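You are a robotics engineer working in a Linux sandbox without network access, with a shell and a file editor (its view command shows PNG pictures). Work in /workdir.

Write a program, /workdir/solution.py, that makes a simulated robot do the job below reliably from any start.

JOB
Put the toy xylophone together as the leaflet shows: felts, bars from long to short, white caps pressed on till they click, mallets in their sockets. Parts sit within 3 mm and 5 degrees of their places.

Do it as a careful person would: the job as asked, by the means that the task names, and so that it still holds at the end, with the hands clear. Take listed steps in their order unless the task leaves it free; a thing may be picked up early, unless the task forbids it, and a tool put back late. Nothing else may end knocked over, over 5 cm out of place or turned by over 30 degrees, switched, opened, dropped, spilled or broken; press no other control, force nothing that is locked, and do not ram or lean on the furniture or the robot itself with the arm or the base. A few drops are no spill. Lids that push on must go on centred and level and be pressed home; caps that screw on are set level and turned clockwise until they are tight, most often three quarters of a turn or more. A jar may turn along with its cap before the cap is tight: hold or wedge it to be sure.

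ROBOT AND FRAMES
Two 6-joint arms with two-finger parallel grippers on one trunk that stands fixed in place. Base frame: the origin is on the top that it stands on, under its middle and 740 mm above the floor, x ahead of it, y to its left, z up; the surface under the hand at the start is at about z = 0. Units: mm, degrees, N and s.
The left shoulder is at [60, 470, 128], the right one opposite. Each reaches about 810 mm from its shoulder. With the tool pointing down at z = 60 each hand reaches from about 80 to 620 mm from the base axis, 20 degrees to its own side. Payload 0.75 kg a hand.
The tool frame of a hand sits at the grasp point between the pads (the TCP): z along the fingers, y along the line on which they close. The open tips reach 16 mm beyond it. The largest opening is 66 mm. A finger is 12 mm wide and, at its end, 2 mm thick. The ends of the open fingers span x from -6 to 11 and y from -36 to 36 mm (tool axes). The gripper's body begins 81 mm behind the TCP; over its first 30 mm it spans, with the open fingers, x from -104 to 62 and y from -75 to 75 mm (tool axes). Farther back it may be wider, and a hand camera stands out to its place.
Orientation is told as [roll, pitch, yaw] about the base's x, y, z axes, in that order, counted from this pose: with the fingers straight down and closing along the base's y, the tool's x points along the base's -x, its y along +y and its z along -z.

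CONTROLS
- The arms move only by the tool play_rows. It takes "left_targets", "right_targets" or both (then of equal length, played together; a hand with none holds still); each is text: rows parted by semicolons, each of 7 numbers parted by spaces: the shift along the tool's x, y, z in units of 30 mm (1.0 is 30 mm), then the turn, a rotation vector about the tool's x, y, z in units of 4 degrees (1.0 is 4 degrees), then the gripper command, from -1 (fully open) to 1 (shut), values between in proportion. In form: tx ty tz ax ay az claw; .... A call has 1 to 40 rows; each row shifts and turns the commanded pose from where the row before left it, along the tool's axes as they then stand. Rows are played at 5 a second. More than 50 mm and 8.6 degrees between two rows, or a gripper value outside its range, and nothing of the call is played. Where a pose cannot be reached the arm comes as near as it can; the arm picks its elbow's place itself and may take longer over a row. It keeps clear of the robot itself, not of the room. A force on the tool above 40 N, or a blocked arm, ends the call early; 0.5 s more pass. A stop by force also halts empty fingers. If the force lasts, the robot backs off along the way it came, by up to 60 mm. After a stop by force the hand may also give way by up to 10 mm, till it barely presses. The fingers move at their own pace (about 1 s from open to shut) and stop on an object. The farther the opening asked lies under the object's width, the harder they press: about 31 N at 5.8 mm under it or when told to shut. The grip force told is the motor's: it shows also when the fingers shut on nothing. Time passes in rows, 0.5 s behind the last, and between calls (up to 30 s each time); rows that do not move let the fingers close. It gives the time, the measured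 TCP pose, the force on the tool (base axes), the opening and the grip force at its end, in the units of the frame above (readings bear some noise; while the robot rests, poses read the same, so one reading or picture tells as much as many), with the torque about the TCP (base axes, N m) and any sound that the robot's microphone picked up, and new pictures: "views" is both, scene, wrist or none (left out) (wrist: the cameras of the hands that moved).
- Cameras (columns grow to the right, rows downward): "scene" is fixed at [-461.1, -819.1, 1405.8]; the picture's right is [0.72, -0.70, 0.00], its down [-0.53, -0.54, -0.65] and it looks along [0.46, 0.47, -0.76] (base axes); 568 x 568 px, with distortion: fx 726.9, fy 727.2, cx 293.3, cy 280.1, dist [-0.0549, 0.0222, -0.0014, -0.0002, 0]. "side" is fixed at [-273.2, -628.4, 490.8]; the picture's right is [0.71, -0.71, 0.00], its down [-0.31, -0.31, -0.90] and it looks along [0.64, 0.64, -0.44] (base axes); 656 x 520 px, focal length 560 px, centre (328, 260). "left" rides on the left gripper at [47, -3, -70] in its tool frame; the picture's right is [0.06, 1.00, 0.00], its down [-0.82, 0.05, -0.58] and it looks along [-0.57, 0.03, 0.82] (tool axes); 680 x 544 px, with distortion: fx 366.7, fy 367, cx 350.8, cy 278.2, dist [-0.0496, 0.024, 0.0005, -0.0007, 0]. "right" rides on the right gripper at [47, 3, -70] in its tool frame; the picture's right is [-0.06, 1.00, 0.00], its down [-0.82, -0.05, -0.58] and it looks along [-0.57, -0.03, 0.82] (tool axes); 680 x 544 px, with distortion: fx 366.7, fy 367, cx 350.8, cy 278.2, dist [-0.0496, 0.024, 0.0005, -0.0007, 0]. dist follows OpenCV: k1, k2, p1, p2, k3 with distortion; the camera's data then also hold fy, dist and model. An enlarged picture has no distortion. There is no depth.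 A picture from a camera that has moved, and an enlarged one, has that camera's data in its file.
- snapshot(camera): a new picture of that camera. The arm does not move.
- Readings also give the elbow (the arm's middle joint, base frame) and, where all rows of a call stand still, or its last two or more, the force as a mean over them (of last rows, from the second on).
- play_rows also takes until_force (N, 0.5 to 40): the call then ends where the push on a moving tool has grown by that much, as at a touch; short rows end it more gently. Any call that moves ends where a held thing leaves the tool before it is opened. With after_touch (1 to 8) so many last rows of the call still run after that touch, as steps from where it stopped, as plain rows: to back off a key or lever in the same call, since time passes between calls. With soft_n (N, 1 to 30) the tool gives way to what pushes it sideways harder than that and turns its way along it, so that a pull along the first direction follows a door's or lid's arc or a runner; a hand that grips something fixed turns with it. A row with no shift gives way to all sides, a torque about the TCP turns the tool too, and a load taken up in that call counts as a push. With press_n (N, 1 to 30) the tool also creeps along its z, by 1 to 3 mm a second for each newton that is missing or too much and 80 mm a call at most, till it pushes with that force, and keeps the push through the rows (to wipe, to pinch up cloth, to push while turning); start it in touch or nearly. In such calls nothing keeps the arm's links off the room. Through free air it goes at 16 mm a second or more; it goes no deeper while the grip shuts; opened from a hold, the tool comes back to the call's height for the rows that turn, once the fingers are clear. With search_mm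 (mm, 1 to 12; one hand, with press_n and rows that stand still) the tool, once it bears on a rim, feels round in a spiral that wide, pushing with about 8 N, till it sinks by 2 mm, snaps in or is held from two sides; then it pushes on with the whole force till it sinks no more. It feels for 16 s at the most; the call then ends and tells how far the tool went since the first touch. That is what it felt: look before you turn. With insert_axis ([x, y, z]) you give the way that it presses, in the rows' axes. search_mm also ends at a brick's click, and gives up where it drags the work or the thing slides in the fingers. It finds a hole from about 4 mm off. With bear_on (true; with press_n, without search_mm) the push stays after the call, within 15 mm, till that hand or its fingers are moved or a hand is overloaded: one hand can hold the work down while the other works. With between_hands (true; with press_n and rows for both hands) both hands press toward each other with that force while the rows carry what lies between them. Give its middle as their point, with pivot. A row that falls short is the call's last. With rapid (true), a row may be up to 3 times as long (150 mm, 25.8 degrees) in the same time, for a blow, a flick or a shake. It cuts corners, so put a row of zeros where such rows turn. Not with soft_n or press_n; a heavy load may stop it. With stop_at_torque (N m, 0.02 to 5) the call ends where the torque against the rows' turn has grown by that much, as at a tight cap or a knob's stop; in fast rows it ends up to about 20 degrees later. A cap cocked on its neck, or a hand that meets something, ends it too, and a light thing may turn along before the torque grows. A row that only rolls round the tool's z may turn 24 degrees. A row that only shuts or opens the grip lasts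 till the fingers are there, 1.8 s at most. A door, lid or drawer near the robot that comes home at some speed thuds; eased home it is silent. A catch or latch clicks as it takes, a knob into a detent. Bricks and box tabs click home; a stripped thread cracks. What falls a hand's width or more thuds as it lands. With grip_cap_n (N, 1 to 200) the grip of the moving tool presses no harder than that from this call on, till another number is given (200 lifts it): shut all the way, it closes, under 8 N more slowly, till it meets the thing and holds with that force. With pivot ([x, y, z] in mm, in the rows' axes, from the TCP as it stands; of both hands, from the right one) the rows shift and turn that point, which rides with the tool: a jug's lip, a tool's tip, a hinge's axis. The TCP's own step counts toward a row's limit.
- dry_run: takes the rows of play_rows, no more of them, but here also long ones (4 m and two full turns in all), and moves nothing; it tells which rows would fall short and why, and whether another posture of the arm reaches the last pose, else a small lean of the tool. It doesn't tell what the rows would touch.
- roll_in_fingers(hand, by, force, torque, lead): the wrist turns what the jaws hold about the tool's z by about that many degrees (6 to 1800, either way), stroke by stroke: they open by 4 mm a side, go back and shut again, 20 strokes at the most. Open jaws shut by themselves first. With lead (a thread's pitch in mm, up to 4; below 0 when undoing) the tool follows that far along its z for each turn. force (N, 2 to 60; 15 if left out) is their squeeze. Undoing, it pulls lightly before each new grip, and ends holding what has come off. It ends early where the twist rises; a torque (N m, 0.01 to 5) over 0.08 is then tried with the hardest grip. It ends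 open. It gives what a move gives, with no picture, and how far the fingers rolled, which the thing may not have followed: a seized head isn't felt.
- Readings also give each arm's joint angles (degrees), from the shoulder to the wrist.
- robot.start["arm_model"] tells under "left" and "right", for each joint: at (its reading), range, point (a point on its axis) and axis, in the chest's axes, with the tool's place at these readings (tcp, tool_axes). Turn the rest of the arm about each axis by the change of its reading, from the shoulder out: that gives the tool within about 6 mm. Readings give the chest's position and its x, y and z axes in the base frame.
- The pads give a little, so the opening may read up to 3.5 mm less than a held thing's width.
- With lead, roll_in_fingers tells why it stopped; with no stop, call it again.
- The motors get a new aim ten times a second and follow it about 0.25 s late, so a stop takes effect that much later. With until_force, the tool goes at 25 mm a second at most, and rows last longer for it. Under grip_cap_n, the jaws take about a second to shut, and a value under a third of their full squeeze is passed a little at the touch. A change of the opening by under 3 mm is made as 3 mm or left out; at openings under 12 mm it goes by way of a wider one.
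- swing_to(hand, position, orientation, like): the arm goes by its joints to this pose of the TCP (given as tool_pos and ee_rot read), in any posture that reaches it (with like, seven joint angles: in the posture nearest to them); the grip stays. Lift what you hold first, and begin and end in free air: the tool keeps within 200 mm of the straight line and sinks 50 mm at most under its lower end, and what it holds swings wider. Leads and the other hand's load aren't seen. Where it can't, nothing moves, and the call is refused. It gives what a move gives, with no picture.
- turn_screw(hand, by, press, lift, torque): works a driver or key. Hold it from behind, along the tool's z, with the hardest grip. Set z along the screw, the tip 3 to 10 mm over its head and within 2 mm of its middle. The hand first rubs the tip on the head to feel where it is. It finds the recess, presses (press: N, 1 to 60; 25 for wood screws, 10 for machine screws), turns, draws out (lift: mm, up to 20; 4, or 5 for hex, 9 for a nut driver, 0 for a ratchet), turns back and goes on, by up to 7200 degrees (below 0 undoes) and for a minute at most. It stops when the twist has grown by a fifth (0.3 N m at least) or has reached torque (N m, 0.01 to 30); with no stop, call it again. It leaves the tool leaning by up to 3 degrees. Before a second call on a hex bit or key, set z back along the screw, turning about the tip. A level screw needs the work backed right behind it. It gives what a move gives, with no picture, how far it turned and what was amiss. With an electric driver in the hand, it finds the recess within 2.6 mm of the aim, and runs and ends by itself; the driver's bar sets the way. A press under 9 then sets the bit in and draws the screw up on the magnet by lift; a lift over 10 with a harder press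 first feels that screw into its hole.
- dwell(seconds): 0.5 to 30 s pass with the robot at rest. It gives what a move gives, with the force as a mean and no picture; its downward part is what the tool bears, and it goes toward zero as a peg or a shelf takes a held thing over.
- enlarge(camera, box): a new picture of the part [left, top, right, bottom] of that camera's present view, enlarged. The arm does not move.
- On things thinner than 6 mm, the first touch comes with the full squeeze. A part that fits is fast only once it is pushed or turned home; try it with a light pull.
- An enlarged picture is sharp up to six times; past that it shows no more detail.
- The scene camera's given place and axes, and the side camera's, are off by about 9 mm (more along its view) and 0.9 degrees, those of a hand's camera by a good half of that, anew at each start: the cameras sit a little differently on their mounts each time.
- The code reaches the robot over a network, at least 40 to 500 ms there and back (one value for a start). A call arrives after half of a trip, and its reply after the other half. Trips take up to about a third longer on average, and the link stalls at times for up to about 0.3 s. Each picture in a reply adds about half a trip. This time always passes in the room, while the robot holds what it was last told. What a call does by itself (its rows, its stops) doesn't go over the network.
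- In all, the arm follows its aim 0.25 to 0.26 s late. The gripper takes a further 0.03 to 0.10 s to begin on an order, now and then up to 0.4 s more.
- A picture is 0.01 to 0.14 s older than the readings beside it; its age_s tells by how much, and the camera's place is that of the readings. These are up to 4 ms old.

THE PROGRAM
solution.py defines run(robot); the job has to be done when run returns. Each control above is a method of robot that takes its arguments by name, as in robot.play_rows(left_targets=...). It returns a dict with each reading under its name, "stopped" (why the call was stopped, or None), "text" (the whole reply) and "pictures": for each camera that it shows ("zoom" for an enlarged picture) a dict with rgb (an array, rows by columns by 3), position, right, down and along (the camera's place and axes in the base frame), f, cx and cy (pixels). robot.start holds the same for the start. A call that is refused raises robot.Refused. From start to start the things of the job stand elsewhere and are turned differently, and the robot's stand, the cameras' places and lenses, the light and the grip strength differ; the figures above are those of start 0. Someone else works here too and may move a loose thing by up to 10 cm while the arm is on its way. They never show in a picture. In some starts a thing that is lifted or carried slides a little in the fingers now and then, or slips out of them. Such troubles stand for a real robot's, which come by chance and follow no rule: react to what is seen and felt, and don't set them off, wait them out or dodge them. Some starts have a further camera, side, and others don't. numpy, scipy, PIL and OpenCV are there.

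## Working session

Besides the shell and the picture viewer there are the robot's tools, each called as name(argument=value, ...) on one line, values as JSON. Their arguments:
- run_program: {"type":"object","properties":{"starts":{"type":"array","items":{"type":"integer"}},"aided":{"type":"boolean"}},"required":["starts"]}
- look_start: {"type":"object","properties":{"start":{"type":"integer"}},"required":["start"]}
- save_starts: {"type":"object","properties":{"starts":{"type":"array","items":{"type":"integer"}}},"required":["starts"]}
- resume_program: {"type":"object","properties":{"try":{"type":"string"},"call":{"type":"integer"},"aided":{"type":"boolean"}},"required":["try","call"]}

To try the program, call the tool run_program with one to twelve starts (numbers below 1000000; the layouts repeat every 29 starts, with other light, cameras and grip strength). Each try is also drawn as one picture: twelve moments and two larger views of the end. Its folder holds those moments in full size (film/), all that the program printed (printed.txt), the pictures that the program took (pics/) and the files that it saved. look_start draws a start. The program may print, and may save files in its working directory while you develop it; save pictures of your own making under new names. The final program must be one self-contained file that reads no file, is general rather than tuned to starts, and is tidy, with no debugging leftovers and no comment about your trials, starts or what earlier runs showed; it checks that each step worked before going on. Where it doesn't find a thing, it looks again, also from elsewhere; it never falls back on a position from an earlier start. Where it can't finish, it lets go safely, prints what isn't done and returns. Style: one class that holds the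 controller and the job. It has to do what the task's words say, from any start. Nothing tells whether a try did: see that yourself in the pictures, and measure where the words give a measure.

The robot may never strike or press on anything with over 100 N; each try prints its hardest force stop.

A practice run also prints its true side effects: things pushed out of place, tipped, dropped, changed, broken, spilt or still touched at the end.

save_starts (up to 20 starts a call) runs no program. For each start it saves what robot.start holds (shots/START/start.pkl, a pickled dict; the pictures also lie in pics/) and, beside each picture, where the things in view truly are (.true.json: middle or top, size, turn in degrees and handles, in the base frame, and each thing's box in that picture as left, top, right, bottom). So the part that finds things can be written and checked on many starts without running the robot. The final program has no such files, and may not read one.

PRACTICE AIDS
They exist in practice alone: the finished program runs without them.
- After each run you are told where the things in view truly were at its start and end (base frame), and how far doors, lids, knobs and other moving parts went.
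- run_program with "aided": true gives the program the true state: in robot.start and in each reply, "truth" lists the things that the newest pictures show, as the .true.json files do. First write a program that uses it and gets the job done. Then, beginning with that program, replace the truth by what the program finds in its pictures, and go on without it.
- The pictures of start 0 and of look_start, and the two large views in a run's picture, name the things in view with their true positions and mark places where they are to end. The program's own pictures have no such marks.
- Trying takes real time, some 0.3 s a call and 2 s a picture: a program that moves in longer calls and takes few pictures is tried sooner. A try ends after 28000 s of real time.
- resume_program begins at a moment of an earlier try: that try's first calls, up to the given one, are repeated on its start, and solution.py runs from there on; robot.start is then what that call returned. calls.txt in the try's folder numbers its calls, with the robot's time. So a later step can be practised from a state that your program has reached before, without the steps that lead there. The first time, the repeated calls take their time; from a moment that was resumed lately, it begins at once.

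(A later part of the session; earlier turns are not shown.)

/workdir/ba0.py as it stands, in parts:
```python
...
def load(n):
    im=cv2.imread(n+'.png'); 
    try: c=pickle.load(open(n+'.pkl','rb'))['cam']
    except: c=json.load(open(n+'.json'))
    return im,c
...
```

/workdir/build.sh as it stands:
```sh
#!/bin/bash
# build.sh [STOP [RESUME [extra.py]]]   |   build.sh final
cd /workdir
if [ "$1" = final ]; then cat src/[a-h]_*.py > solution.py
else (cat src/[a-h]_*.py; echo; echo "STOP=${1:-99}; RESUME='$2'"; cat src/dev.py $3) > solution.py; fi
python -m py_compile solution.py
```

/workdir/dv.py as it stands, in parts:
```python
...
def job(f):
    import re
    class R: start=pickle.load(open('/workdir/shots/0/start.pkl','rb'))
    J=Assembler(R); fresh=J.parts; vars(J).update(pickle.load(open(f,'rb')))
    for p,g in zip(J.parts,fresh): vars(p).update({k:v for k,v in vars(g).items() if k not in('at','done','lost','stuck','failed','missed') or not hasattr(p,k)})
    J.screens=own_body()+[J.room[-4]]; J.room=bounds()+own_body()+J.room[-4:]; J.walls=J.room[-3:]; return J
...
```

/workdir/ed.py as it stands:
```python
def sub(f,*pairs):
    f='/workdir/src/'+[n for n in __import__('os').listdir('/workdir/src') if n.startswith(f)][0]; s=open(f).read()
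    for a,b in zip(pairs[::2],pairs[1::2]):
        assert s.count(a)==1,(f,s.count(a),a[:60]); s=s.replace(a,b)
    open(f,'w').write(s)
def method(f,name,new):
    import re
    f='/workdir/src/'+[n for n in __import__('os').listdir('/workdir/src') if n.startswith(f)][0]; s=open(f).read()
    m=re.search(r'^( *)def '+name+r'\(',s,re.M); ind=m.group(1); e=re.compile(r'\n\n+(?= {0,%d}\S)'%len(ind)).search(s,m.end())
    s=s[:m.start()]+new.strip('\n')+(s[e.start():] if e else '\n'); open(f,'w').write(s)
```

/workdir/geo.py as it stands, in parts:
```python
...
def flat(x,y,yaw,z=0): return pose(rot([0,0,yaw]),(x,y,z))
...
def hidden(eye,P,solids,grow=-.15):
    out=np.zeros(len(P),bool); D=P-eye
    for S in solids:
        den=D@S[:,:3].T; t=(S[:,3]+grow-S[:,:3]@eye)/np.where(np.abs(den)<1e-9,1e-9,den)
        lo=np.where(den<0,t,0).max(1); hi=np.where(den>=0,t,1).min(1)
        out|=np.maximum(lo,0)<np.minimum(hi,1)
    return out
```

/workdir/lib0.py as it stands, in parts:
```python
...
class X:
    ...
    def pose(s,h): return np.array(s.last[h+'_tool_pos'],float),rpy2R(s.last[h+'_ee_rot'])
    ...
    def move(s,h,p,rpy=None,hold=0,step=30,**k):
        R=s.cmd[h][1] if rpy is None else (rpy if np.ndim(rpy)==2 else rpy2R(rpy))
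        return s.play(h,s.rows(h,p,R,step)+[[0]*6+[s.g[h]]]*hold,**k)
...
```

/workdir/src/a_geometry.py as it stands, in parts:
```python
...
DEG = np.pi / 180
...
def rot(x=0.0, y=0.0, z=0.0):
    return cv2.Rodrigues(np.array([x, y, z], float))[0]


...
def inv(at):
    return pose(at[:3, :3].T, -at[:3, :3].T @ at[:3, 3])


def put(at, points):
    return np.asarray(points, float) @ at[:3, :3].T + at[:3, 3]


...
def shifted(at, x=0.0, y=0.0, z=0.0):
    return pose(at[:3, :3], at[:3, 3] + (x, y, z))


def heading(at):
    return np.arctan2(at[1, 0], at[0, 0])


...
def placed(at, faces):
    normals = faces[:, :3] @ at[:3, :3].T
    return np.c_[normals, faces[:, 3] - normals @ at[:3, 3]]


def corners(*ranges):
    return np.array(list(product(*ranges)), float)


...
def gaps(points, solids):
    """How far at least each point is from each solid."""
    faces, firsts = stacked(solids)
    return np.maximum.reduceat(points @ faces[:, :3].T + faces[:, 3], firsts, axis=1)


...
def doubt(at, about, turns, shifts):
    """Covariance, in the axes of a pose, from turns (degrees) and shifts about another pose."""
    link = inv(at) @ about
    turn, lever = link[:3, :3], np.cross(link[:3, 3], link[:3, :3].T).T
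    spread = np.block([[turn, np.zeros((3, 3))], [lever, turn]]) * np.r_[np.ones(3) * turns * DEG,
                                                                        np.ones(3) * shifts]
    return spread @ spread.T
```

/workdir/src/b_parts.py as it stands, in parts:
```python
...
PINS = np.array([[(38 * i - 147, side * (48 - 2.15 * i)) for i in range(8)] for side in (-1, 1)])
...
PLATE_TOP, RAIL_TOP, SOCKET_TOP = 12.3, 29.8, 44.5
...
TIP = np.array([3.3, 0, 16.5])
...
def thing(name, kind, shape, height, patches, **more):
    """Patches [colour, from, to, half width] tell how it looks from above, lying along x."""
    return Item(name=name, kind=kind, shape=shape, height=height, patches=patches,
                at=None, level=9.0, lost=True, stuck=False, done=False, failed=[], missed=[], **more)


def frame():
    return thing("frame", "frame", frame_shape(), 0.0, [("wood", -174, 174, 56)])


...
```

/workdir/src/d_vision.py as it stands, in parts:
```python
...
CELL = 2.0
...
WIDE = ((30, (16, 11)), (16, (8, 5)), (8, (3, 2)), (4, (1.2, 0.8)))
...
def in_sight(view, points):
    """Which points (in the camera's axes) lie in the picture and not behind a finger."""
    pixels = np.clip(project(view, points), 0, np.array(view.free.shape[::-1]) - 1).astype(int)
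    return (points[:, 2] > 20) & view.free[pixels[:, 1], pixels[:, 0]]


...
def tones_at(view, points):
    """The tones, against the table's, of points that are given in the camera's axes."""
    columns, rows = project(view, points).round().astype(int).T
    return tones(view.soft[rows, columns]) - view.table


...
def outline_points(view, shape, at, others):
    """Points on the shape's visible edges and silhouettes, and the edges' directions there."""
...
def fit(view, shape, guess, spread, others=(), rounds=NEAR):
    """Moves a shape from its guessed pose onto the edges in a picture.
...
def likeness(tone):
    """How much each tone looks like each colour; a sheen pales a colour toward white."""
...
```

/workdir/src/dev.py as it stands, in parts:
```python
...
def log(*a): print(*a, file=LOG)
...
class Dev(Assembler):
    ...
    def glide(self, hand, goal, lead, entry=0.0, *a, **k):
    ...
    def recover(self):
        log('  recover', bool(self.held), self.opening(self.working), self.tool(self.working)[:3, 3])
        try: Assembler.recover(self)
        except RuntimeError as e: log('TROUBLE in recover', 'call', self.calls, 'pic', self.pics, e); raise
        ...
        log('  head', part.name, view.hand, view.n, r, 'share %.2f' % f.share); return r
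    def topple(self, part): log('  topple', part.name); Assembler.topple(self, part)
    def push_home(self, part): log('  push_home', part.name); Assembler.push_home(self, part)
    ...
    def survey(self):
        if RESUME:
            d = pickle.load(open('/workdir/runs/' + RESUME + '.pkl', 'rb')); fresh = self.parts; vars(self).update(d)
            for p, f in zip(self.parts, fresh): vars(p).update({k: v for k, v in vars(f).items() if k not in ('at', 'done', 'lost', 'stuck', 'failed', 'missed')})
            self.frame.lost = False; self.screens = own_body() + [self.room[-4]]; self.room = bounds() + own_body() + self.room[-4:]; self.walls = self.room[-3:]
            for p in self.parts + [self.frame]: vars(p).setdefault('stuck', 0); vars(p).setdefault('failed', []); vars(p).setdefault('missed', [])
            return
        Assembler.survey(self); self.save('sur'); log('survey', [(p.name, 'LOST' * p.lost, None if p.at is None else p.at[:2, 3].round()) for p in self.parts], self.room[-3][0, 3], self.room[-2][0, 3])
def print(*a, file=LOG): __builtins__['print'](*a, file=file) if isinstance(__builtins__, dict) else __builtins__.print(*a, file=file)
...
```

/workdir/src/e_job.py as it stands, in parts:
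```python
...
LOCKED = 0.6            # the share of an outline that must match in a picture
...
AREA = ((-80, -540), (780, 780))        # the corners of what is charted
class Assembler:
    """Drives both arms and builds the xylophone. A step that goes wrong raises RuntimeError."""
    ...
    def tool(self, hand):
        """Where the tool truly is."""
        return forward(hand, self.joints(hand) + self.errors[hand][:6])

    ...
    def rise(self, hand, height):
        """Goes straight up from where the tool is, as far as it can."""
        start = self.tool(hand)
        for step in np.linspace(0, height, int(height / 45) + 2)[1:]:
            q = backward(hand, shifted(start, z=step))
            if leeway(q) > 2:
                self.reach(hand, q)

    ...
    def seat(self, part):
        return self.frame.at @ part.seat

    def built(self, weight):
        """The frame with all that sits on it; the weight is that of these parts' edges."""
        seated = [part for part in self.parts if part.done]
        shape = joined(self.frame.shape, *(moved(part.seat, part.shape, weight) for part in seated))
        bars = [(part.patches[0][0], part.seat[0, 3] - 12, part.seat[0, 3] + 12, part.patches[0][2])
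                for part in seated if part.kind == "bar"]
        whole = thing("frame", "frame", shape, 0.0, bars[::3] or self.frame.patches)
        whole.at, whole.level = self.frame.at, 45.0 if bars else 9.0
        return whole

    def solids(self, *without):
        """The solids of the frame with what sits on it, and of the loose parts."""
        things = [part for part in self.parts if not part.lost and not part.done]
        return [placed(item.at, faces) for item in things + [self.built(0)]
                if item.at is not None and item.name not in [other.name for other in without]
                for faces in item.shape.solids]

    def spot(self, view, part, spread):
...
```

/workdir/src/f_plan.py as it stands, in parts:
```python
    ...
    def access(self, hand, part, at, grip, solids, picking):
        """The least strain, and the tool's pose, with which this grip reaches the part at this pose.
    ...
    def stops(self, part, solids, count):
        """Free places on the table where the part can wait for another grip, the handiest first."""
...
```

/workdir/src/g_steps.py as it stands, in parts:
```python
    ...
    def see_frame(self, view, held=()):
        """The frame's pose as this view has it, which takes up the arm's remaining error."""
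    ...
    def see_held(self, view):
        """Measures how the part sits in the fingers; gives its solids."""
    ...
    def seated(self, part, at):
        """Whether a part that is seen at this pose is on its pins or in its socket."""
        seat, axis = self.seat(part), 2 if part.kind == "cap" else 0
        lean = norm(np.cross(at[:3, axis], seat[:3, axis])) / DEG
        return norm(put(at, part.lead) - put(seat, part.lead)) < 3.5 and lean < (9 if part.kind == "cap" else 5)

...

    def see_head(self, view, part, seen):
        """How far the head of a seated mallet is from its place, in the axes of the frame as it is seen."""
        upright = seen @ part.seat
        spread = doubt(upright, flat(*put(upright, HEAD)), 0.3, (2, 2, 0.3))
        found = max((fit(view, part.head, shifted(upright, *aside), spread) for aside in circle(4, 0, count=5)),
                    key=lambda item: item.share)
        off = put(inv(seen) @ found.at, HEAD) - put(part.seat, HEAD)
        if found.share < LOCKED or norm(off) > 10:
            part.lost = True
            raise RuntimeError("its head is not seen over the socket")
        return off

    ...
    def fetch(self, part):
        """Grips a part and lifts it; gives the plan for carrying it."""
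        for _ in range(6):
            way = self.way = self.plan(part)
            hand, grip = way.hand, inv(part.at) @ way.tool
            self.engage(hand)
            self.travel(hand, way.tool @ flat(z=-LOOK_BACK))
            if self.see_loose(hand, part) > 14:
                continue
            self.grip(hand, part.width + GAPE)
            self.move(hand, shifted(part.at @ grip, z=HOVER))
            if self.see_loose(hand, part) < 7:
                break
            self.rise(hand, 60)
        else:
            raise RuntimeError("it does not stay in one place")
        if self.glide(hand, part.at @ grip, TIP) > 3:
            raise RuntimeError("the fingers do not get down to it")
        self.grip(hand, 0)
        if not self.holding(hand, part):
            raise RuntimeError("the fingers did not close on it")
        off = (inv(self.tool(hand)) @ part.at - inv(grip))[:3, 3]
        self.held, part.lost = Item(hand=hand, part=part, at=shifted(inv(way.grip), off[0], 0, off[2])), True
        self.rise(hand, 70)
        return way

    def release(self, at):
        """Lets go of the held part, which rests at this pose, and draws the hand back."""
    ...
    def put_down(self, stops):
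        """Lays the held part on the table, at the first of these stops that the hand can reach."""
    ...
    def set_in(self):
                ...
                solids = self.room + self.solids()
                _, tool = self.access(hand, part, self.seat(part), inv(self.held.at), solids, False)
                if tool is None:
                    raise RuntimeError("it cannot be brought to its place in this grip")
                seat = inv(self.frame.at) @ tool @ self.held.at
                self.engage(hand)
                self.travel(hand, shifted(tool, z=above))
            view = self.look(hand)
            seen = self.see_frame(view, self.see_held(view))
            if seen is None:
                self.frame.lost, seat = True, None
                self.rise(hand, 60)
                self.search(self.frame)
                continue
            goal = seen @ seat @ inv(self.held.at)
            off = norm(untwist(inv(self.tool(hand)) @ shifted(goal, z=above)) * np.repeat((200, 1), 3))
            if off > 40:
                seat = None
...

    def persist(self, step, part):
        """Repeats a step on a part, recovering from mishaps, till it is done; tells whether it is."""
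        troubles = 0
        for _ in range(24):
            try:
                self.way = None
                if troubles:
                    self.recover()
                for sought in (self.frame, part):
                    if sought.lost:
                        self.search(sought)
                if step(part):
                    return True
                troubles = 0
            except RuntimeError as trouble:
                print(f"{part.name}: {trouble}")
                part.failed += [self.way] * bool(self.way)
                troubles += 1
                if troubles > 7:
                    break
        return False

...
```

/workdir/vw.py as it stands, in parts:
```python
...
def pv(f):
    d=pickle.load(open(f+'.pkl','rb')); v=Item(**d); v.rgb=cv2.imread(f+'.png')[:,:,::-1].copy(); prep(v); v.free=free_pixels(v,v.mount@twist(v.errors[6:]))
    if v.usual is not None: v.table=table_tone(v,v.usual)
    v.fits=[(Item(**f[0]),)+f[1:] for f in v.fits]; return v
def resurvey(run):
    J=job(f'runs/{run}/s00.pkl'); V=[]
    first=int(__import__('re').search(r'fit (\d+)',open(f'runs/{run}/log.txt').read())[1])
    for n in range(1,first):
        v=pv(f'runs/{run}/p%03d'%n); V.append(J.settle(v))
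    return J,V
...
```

```bash
cd /workdir && cat > rev.py <<'E'
import sys,re
from vw import *
out=[]
for run in sys.argv[2:]:
    cur=None; views={}
    for l in open(f'runs/{run}/log.txt'):
        m=re.match(r'PART (\d+)',l)
        if m: cur=int(m[1])
        m=re.match(r'\s+fit (\d+) (\w+)',l)
        if m and cur is not None: views.setdefault((cur,int(m[1])),[]).append(m[2])
    for (i,n),kinds in views.items():
        if not 2<=i<=17 or kinds[0]!='part' or kinds[-1]!='frame' or kinds.count('frame')<2: continue
        try: J=job(f'runs/{run}/s%02d.pkl'%i); v=pv(f'runs/{run}/p%03d'%n)
        except FileNotFoundError: continue
        part=J.parts[i]; part.lost=True
        hf=max([f for f in v.fits if len(f[0].solids)<=9],key=lambda f:f[3]); held=[placed(hf[1],s) for s in part.shape.solids]
        seen=v.fits[-1][1]; J.frame.at=flat(*seen[:2,3],0,heading(seen))
        for k,b in enumerate(J.parts):
            if b.kind!='bar' or (k>i+2): continue
            was=b.done; b.done=False; lost=b.lost; b.lost=True
            g=seen@b.seat; others=J.solids(b)+held
            P=len(outline_points(v,b.shape,g,others)[0])
            f=fit(v,b.shape,g,doubt(g,g,1.5,2),others)
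            c,low,high,wide=b.patches[0]
            spots=put(g,corners(np.linspace(low+4,high-4,15),(-7,7),(5,)))
            ok=in_sight(v,put(inv(v.eye),spots))&~hidden(v.eye[:3,3],spots,others)
            col=likeness(tones_at(v,put(inv(v.eye),spots[ok])))[c].mean() if ok.any() else -1
            out.append((run,i,n,k,was,J.parts[k+8].done,P,f.share,J.seated(b,J.frame.at@inv(seen)@f.at),int(ok.sum()),col))
            b.done=was; b.lost=lost
pickle.dump(out,open(sys.argv[1],'wb'))
E
(time python rev.py rev1.pkl 034_start75 034_start77 034_start80 034_start81 034_start83 036_start105 036_start85 036_start86 036_start92 036_start95 036_start98 037_start103 037_start87 037_start88) 2>&1 | tail -5 &
(time python rev.py rev2.pkl 037_start90 037_start99 038_start107 038_start120 038_start122 038_start123 038_start125 038_start126 039_start130 039_start131 039_start133 039_start135 039_start137) 2>&1 | tail -5; wait
python - <<'E'
import pickle,numpy as np
o=pickle.load(open('/workdir/rev1.pkl','rb'))+pickle.load(open('/workdir/rev2.pkl','rb'))
np.set_printoptions(precision=2,suppress=True)
q=[0,0.5,2,10,50,90,98,100]
for name,sel in (('seated uncapped',lambda r:r[4] and not r[5]),('own bar of cap',lambda r:r[1]==r[3]+8),('empty',lambda r:not r[4])):
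    R=[r for r in o if sel(r)]; print(name,len(R),'P',np.percentile([r[6] for r in R],q),'spots',np.percentile([r[9] for r in R],q))
    R=[r for r in R if r[9]>=12]
    print('  n',len(R),'share',np.percentile([r[7] for r in R],q),'seated',np.mean([r[8] for r in R]),'col',np.percentile([r[10] for r in R],q))
E
```

```text
real	0m39.153s
user	0m36.940s
sys	0m0.581s

real	0m41.884s
user	0m43.173s
sys	0m0.729s
seated uncapped 1847 P [  0.    0.    0.    0.  166.  314.4 489.  512. ] spots [ 0.  0.  0.  0. 11. 21. 30. 30.]
  n 857 share [0.72 0.75 0.77 0.79 0.82 0.84 0.86 0.86] seated 1.0 col [0.41 0.48 0.6  0.87 0.99 1.   1.   1.  ]
own bar of cap 241 P [105.  140.  143.6 173.  295.  477.  496.  512. ] spots [ 7.   7.   7.8 10.  19.  30.  30.  30. ]
  n 198 share [0.74 0.75 0.76 0.78 0.81 0.83 0.84 0.86] seated 1.0 col [0.46 0.47 0.59 0.78 0.97 0.99 0.99 0.99]
empty 608 P [  0.     0.     0.     0.   199.   278.3  321.86 374.  ] spots [ 0.  0.  0.  0. 13. 18. 21. 25.]
  n 351 share [0.   0.   0.01 0.05 0.11 0.42 0.49 0.59] seated 0.7464387464387464 col [0.   0.   0.   0.   0.   0.03 0.07 0.22]
```

```bash
cd /workdir && python - <<'E'
import pickle,numpy as np
o=pickle.load(open('/workdir/rev1.pkl','rb'))+pickle.load(open('/workdir/rev2.pkl','rb'))
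np.set_printoptions(precision=2,suppress=True)
q=[0,0.5,2,10,50,90,98,100]
for lo in (12,40,70,100,130):
  for name,sel in (('seated uncapped',lambda r:r[4] and not r[5]),('seated capped',lambda r:r[4] and r[5]),('empty',lambda r:not r[4])):
    R=[r for r in o if sel(r) and r[6]>=lo]
    print(lo,name,len(R),'share',np.percentile([r[7] for r in R],q),'seated %.3f'%np.mean([r[8] for r in R]))
E
```

```text
12 seated uncapped 1333 share [0.   0.71 0.76 0.79 0.82 0.85 0.86 0.87] seated 1.000
12 seated capped 651 share [0.   0.56 0.71 0.76 0.82 0.85 0.86 0.87] seated 1.000
12 empty 379 share [0.   0.   0.01 0.05 0.11 0.42 0.5  0.86] seated 0.749
40 seated uncapped 1261 share [0.44 0.73 0.76 0.79 0.82 0.85 0.86 0.87] seated 1.000
40 seated capped 613 share [0.2  0.66 0.72 0.76 0.82 0.85 0.86 0.87] seated 1.000
40 empty 378 share [0.   0.   0.01 0.05 0.11 0.42 0.5  0.85] seated 0.749
70 seated uncapped 1198 share [0.69 0.74 0.76 0.79 0.82 0.85 0.86 0.87] seated 1.000
70 seated capped 475 share [0.66 0.67 0.73 0.77 0.82 0.85 0.86 0.87] seated 1.000
70 empty 378 share [0.   0.   0.01 0.05 0.11 0.42 0.5  0.85] seated 0.749
100 seated uncapped 1140 share [0.69 0.74 0.76 0.79 0.82 0.85 0.86 0.86] seated 1.000
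100 seated capped 335 share [0.66 0.7  0.75 0.79 0.82 0.85 0.86 0.86] seated 1.000
100 empty 377 share [0.   0.   0.01 0.05 0.11 0.42 0.5  0.85] seated 0.748
130 seated uncapped 1076 share [0.72 0.74 0.76 0.79 0.82 0.85 0.86 0.86] seated 1.000
130 seated capped 262 share [0.66 0.72 0.77 0.8  0.83 0.85 0.86 0.86] seated 1.000
130 empty 376 share [0.   0.   0.01 0.05 0.11 0.42 0.49 0.59] seated 0.747
```

```bash
cd /workdir && python - <<'E'
from ed import *
sub('b_', "lost=True, stuck=False, done=False, failed=[], missed=[], **more)",
          "lost=True, stuck=False, fallen=False, done=False, failed=[], missed=[], **more)")
sub('e_', '''    def built(self, weight):
        """The frame with all that sits on it; the weight is that of these parts' edges."""
        seated = [part for part in self.parts if part.done]
''', '''    def built(self, weight, without=()):
        """The frame with all that sits on it, but for the named parts; the weight is that of the parts' edges."""
        seated = [part for part in self.parts if part.done and part.name not in without]
''',
'''        things = [part for part in self.parts if not part.lost and not part.done]
        return [placed(item.at, faces) for item in things + [self.built(0)]
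                if item.at is not None and item.name not in [other.name for other in without]
                for faces in item.shape.solids]
''', '''        names = [part.name for part in without]
        things = [part for part in self.parts if not part.lost and not part.done] + [self.built(0, names)]
        return [placed(item.at, faces) for item in things if item.at is not None and item.name not in names
                for faces in item.shape.solids]
''')
method('f_', 'crowded', '''
    def eaves(self, part, points):
        """How far these points are from lying under a bar that is on, or goes on before this part."""
        before = [other.name for other in takewhile(lambda one: one is not part, self.parts)]
        solids = [placed(self.seat(other), faces) for other in self.parts
                  if other.kind == "bar" and (other.done or other.name in before) for faces in other.shape.solids]
        return gaps(points * (1, 1, 0) + (0, 0, RAIL_TOP + 10), solids).min() if solids else np.inf

    def crowded(self, part, at):
        """Whether bars would overhang the fingers' way to a part at this pose."""
        return self.eaves(part, at[None, :3, 3]) < part.width / 2 + 20
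''')
sub('g_', '''    def see_head(self, view, part, seen):
''', '''    def review(self, view, seen, held):
        """Makes sure that the bars in this view that no cap holds yet are still on their pins."""
        shares = []
        for part, keeper in zip(*([one for one in self.parts if one.kind == kind] for kind in ("bar", "cap"))):
            if part.done and not keeper.done:
                at, others = seen @ part.seat, self.solids(part) + held
                if len(outline_points(view, part.shape, at, others)[0]) > 90:
                    shares.append((fit(view, part.shape, at, doubt(at, at, 0.5, 1), others, WIDE[2:]).share, part))
        share, part = min(shares, key=lambda one: one[0], default=(1, None))
        if share < LOCKED - 0.05:
            part.at, part.done, part.lost, part.fallen = self.seat(part), False, True, True
            raise RuntimeError(f"the {part.name} is no longer seen on its pins")

    def see_head(self, view, part, seen):
''',
'''True
        self.rise(hand, 70)
        return way
''', '''True
        if part.at[2, 3] < part.height + 3:
            self.draw_out(hand, part)
        self.rise(hand, 70)
        return way

    def draw_out(self, hand, part):
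        """Slides a part that is gripped on the table away from the frame till no bar overhangs it."""
        start, points = self.tool(hand), put(part.at, part.balls[:, :3])
        step = 12 * self.frame.at[:3, 1] * np.sign((inv(self.frame.at) @ part.at)[1, 3])
        for count in range(4):
            if self.eaves(part, points + count * step) < part.balls[:, 3].max() + 3:
                self.move(hand, shifted(start, *(count + 1) * step[:2], 4))
''',
'''            seen = self.see_frame(view, self.see_held(view))
''', '''            held = self.see_held(view)
            seen = self.see_frame(view, held)
''',
'''                continue
            goal = seen @ seat''', '''                continue
            self.review(view, seen, held)
            goal = seen @ seat''',
'''    def persist(self, step, part):
        """Repeats a step on a part, recovering from mishaps, till it is done; tells whether it is."""
        troubles = 0
        for _ in range(24):
            try:
''', '''    def persist(self, step, due):
        """Repeats a step on a part, recovering from mishaps, till it is done; tells whether it is.

        A bar that has come off its pins in the meantime goes back on first.
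        """
        troubles = 0
        for _ in range(24):
            part = next((one for one in self.parts if one.fallen and not one.done), due)
            try:
''',
"                if step(part):\n", "                if step(part) and part is due:\n")
E
cat > rev.py <<'E'
import sys,re
from vw import *
out=[]
for run in sys.argv[2:]:
    cur=None; views={}
    for l in open(f'runs/{run}/log.txt'):
        m=re.match(r'PART (\d+)',l)
        if m: cur=int(m[1])
        m=re.match(r'\s+fit (\d+) (\w+)',l)
        if m and cur is not None: views.setdefault((cur,int(m[1])),[]).append(m[2])
    for (i,n),kinds in views.items():
        if not 2<=i<=17 or kinds[0]!='part' or kinds[-1]!='frame' or kinds.count('frame')<2: continue
        try: J=job(f'runs/{run}/s%02d.pkl'%i); v=pv(f'runs/{run}/p%03d'%n)
        except FileNotFoundError: continue
        part=J.parts[i]; part.lost=True
        hf=max([f for f in v.fits if len(f[0].solids)<=9],key=lambda f:f[3]); held=[placed(hf[1],s) for s in part.shape.solids]
        seen=v.fits[-1][1]; J.frame.at=flat(*seen[:2,3],0,heading(seen))
        for k,b in enumerate(J.parts):
            if b.kind!='bar' or (k>i+2): continue
            g=seen@b.seat; others=J.solids(b)+held
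            P=len(outline_points(v,b.shape,g,others)[0])
            f=fit(v,b.shape,g,doubt(g,g,.5,1),others,WIDE[2:])
            out.append((run,i,n,k,b.done,J.parts[k+8].done,P,f.share))
        try: J.review(v,seen,held)
        except RuntimeError as e: print(run,i,n,e)
pickle.dump(out,open(sys.argv[1],'wb'))
E
python rev.py rev1.pkl 034_start75 034_start77 034_start80 034_start81 034_start83 036_start105 036_start85 036_start86 036_start92 036_start95 036_start98 037_start103 037_start87 037_start88 037_start107 &
python rev.py rev2.pkl 037_start90 037_start99 038_start107 038_start120 038_start122 038_start123 038_start125 038_start126 039_start130 039_start131 039_start133 039_start135 039_start137 039_start129; wait
python - <<'E'
import pickle,numpy as np
o=pickle.load(open('/workdir/rev1.pkl','rb'))+pickle.load(open('/workdir/rev2.pkl','rb'))
np.set_printoptions(precision=2,suppress=True)
q=[0,0.5,2,10,50,90,98,99.5,100]
for name,sel in (('seated uncapped',lambda r:r[4] and not r[5]),('empty',lambda r:not r[4])):
    R=[r for r in o if sel(r) and r[6]>90]
    print(name,len(R),'share',np.percentile([r[7] for r in R],q))
E
grep ^PART runs/039_start135/log.txt runs/039_start130/log.txt | cut -c1-80 | sed -n '3,12p;25,34p'; ls *.py
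```

```text
seated uncapped 1187 share [0.66 0.7  0.74 0.78 0.81 0.85 0.86 0.86 0.86]
empty 390 share [0.   0.   0.01 0.05 0.08 0.19 0.37 0.44 0.85]
runs/039_start135/log.txt:PART 2 red bar call 193 t 290.6 08:08:29
runs/039_start135/log.txt:PART 3 orange bar call 306 t 435.8 08:10:20
runs/039_start135/log.txt:PART 4 yellow bar call 346 t 479.4 08:10:54
runs/039_start135/log.txt:PART 5 green bar call 431 t 579.2 08:12:08
runs/039_start135/log.txt:PART 6 teal bar call 471 t 624.8 08:12:44
runs/039_start135/log.txt:PART 7 blue bar call 511 t 669.4 08:13:20
runs/039_start135/log.txt:PART 8 purple bar call 555 t 720.3 08:14:02
runs/039_start135/log.txt:PART 9 pink bar call 599 t 769.9 08:15:00
runs/039_start135/log.txt:PART 10 cap 1 call 643 t 819.2 08:15:41
runs/039_start135/log.txt:PART 11 cap 2 call 686 t 869.6 08:16:46
runs/039_start130/log.txt:PART 3 orange bar call 337 t 379.8 08:09:48
runs/039_start130/log.txt:PART 4 yellow bar call 379 t 420.3 08:10:20
runs/039_start130/log.txt:PART 5 green bar call 425 t 463.7 08:11:01
runs/039_start130/log.txt:PART 6 teal bar call 473 t 512.3 08:11:43
runs/039_start130/log.txt:PART 7 blue bar call 516 t 552.4 08:12:14
runs/039_start130/log.txt:PART 8 purple bar call 562 t 598.0 08:12:52
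runs/039_start130/log.txt:PART 9 pink bar call 601 t 634.2 08:13:20
runs/039_start130/log.txt:PART 10 cap 1 call 642 t 671.7 08:13:51
runs/039_start130/log.txt:PART 11 cap 2 call 694 t 723.4 08:15:31
runs/039_start130/log.txt:PART 12 cap 3 call 766 t 792.4 08:17:39
ba0.py
ba1.py
ba2.py
c1.py
c2.py
c3.py
c4.py
dv.py
e1.py
e10.py
e11.py
e12.py
e2.py
e3.py
e4.py
e5.py
e6.py
e7.py
e8.py
e9.py
ed.py
endf.py
endv.py
fm.py
geo.py
kin.py
lastv.py
lib0.py
lib1.py
lib2.py
m1.py
m2.py
m3.py
m4.py
m5.py
meas.py
meas2.py
mont.py
plot.py
rev.py
solution.py
solution_050.py
t1.py
t10.py
t11.py
t12.py
t13.py
t14.py
t15.py
t16.py
t17.py
t18.py
t19.py
t2.py
t20.py
t21.py
t22.py
t23.py
t24.py
t25.py
t26.py
t27.py
t28.py
t29.py
t3.py
t30.py
t31.py
t32.py
t33.py
t34.py
t35.py
t36.py
t4.py
t5.py
t6.py
t7.py
t8.py
t9.py
trv.py
vw.py
x1.py
x_drop.py
x_mal.py
x_mal2.py
x_rec.py
```

```bash
cd /workdir && cat x_drop.py sum.sh; sed -n 1,12p runs/050_start158/calls.txt | cut -c1-200; cat src/c_arm.py | sed -n 60,134p
```

```text
_Dev = Dev
class Dev(_Dev):
    plan_drop = None
    def fetch(self, part):
        if not hasattr(self, 'rng'): self.rng = np.random.default_rng(int(abs(self.frame.at[0, 3] * 1000))); self.dropped = set()
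        self.plan_drop = None
        if part.name not in self.dropped and self.rng.random() < dict(felt=.3, bar=.12, cap=.45, mallet=.6)[part.kind]:
            self.plan_drop = int(self.rng.choice([2, 3, 3, 4, 5, 9]))
        self.dropped.add(part.name)
        return _Dev.fetch(self, part)
    def look(self, hand):
        if self.held and self.plan_drop and self.held.hand == hand: self.drop(hand)
        return _Dev.look(self, hand)
    def drop(self, hand):
        self.plan_drop = None; log('DROP', self.held.part.name, self.tool(hand)[:3, 3], 'call', self.calls)
        self.grip(hand, self.held.part.width + 8); self.grip(hand, 0); raise RuntimeError('injected drop')
    def reach(self, hand, q):
        _Dev.reach(self, hand, q)
        if self.held and self.plan_drop and self.held.hand == hand:
            self.plan_drop -= 1
            if not self.plan_drop: self.drop(hand)
    def persist(self, step, part):
        ok = _Dev.persist(self, step, part)
        if not ok:
            log('GIVEUP', part.name)
            try: self.recover()
            except RuntimeError: pass
        return ok or part.kind in ('cap', 'mallet')
#!/bin/bash
for d in runs/$1_start*; do echo "== $d $(grep END $d/log.txt) plans $(grep -c ' plan ' $d/log.txt) relays $(grep ' plan ' $d/log.txt | grep -vc None) push $(grep -c push_home $d/log.txt) thuds $(grep -c -i thud $d/log.txt)"; grep -E "TROUBLE|pick_out|Error|on withdrawing|^Cannot|viewpoint|topple" $d/log.txt | sed 's/array//g; s/(the readings.*//' | cut -c1-150 | head -${2:-8}; done
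1 1.2 s swing_to
2 2.6 s swing_to
3 4.7 s swing_to
4 4.7 s snapshot
5 6.3 s swing_to
6 6.4 s snapshot
7 7.9 s swing_to
8 8.0 s snapshot
9 9.5 s swing_to
10 9.6 s snapshot
11 11.1 s swing_to
12 11.2 s snapshot
    return leeway(q) > 8 and q[1] > -45 * DEG and q[4] > 0.2


def finger_corners(opening, side, grow=0.0):
    return np.concatenate([corners((x0 - grow, x1 + grow), side * (opening / 2 + np.array([y0 - grow, y1 + grow])),
                                   (z + grow,)) for z, x0, x1, y0, y1 in FINGER])


@lru_cache
def hand_balls(opening):
    """Balls [x, y, z, radius] that cover the hand, in the tool's axes."""
    sections, balls = np.array(FINGER)[::-1], []
    for z in (16.5, 11, 4, -4, -14, -25, -36, -47, -60):
        x0, x1, y0, y1 = (np.interp(z, sections[:, 0], column) for column in sections[:, 1:].T)
        balls += [(x, side * (opening / 2 + y), z, min(2, (16.5 - z) / 12))
                  for x in (x0, (x0 + x1) / 2, x1) for y in (y0, y1) for side in (-1, 1)]
    balls += [(x, y, -84, 15) for x in (-16, 13) for y in np.linspace(-64, 64, 7)]
    balls += [(0, 0, -125, 50), (0, 0, -160, 50), (52, 0, -80, 19), (-85, 15, -113, 36), (-85, -15, -113, 36)]
    return np.array(balls)


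def arm_balls(hand, q, carried):
    """Balls that cover the arm, and those that it carries, in the base frame."""
    tool, elbow, wrist = links(hand, q)
    corner = shoulder(hand) + rot(z=q[0]) @ rot(y=q[1]) @ (0, 0, UPPER_ARM[2])
    arm = np.r_[np.linspace(wrist, elbow, 7), np.linspace(corner, (corner + shoulder(hand)) / 2, 3)]
    return np.r_[put(tool, carried[:, :3]), arm], np.r_[carried[:, 3], np.full(len(arm), 48.0)]


def clearance(hand, q, carried, solids):
    points, radii = arm_balls(hand, q, carried)
    return (gaps(points, solids) - radii[:, None]).min(0)


def shortest_way(nodes, roomy):
    """The shortest chain of postures from the first to the second along which all are roomy."""
    queue, reached = [(0.0, 0.0, [0, 0])], set()
    while queue:
        _, length, way = heapq.heappop(queue)
        first, last = nodes[way[-2]], nodes[way[-1]]
        steps = int(norm((last - first) * (600, 600, 450, 250, 250, 150)) / 14) + 2
        if way[-1] in reached or not all(map(roomy, np.linspace(first, last, steps))):
            continue
        if way[-1] == 1:
            return [nodes[index] for index in way[2:]]
        reached.add(way[-1])
        for index in set(range(len(nodes))) - reached:
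            further = length + norm(nodes[index] - last) + 0.1
            heapq.heappush(queue, (further + norm(nodes[1] - nodes[index]), further, way + [index]))
    return None


def trailing(hand, q, change):
    """How far the command must lead each joint to bring it to q by this change."""
    reach = norm(forward(hand, q)[:2, 3] - shoulder(hand)[:2])
    rising = np.array([0.15, -0.1 - max(0, reach - 480) / 250, 0.05, 0.15, 0.2, 0.2])
    falling = np.array([-0.15, -0.004 * reach, -0.75, -0.15, -0.3, -0.2])
    return (falling + (rising - falling) * np.clip(0.5 + change / (0.2 * DEG), 0, 1)) * DEG


def column(place, *sections):
    return solid(np.concatenate([circle(radius, height, place, 12) for radius, height in sections]))


def own_body():
    """Those parts of the robot that stand still."""
    pole = solid(np.r_[circle(34, 60, (0, 0), 8), circle(34, 700, (-220, 0), 8)])
    feet = [column(shoulder(hand)[:2], (62, 0), (62, 165)) for hand in HANDS]
    return [column((0, 0), (56, 0), (56, 100)), pole] + feet


def bounds():
    """The table top, and the room round the shoulders that the robot keeps its hands out of."""
    skirts = [column(shoulder(hand)[:2], (106, 0), (110, 35), (116, 72), (62, 140)) for hand in HANDS]
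    return [np.array([[0, 0, 1.0, 0]])] + skirts
```

```bash
cd /workdir && cat > x_knock.py <<'E'
_Dev = Dev
class Dev(_Dev):
    rough = False
    def draw_out(self, hand, part):
        log('  eaves %.1f' % self.eaves(part, put(part.at, part.balls[:, :3])), 'rough' * self.rough)
        if self.rough: self.rough = False
        else: _Dev.draw_out(self, hand, part)
    def tuck(self, part):
        for _ in range(3):
            way = self.fetch(part); hand = way.hand; solids = self.room + self.solids(); loose = self.room[1:] + self.solids(self.frame); best = (np.inf, None, None)
            half = part.patches[0][2]
            for k, side, yaw in product([k for k in range(8) if self.parts[2 + k].done], (-1, 1), (0, 15, -15, 30, -30, 86.7, -86.7)):
                x = PINS[0, k, 0]; edge = 65.2 - (x + 164) * 18.8 / 328; d = rot(z=yaw * DEG) @ (0, side, 0)
                tip = np.array([x, side * (edge + 2 + 12 * abs(np.sin(yaw * DEG))), 5])
                at = self.frame.at @ flat(*(tip + d * (half - 14 * (abs(yaw) > 60))), np.arctan2(d[1], d[0])); out = shifted(at, *self.frame.at[:3, 1] * side * 32)
                if min(gaps(put(a, part.balls[:, :3]), loose).min() for a in (at, out)) < 20: continue
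                cells = np.int32((put(out, part.balls[3:, :3])[:, :2] - AREA[0]) / CELL).clip(0)
                if self.open_table[cells[:, 1], cells[:, 0]].min() < 12: continue
                cost = sum(self.access(hand, part, a, inv(self.held.at), solids, False)[0] for a in (at, out)) + abs(yaw) / 10 + k
                if cost < best[0]: best = cost, at, out
            if best[1] is None:
                self.put_down([way.stop] if way.stop is not None else self.stops(part, solids, 600)); continue
            _, at, out = best; release = self.release
            def slide(a):
                start = self.tool(hand); v = at[:3, 3] - out[:3, 3]
                for f in (.35, .7, 1.03): self.move(hand, shifted(start, *v[:2] * f, 3))
                release(shifted(a, *v))
            self.release = slide
            try: self.put_down([out])
            finally: del self.release
            log('TUCKED', part.name, 'call', self.calls, 'pic', self.pics); return True
        log('NO TUCK', part.name)
    def unseat(self, part):
        part.done, part.at = False, self.seat(part); way = self.fetch(part); hand = way.hand
        rng = np.random.default_rng(self.calls); at = self.tool(hand) @ self.held.at
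        at = flat(*self.seat(part)[:2, 3] + rng.uniform(-14, 14, 2), 64, heading(at) + rng.uniform(-.35, .35))
        self.move(hand, shifted(at @ inv(self.held.at), z=25)); self.glide(hand, at @ inv(self.held.at), TIP)
        self.release(self.seat(part)); part.done = True; log('UNSEATED', part.name, 'call', self.calls, 'pic', self.pics)
    def persist(self, step, part):
        i = [p is part for p in self.parts].index(True)
        if step == self.advance and not part.done and not RESUME:
            try:
                if i == 4: self.tuck(part)
                if i == 6: self.rough = bool(self.tuck(part))
                if i == 10: self.unseat(self.parts[3 + self.calls % 3])
            except RuntimeError as e:
                log('STAGING FAILED', e); self.recover()
        return _Dev.persist(self, step, part)
E
python - <<'E'
s=open('/workdir/src/dev.py').read()
s=s.replace("('at', 'done', 'lost', 'stuck', 'failed', 'missed')})","('at', 'done', 'lost', 'stuck', 'fallen', 'failed', 'missed')})").replace("vars(p).setdefault('stuck', 0);","vars(p).setdefault('stuck', 0); vars(p).setdefault('fallen', 0);")
s=s.replace("    def topple(self, part): log","""    def review(self, view, seen, held):
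        view.quiet = 1
        try: Assembler.review(self, view, seen, held)
        finally: view.quiet = 0
    def topple(self, part): log""")
open('/workdir/src/dev.py','w').write(s)
s=open('/workdir/dv.py').read().replace("'stuck','failed'","'stuck','fallen','failed'"); open('/workdir/dv.py','w').write(s)
E
./build.sh 15 '' x_knock.py
```

```text
(no output)
```

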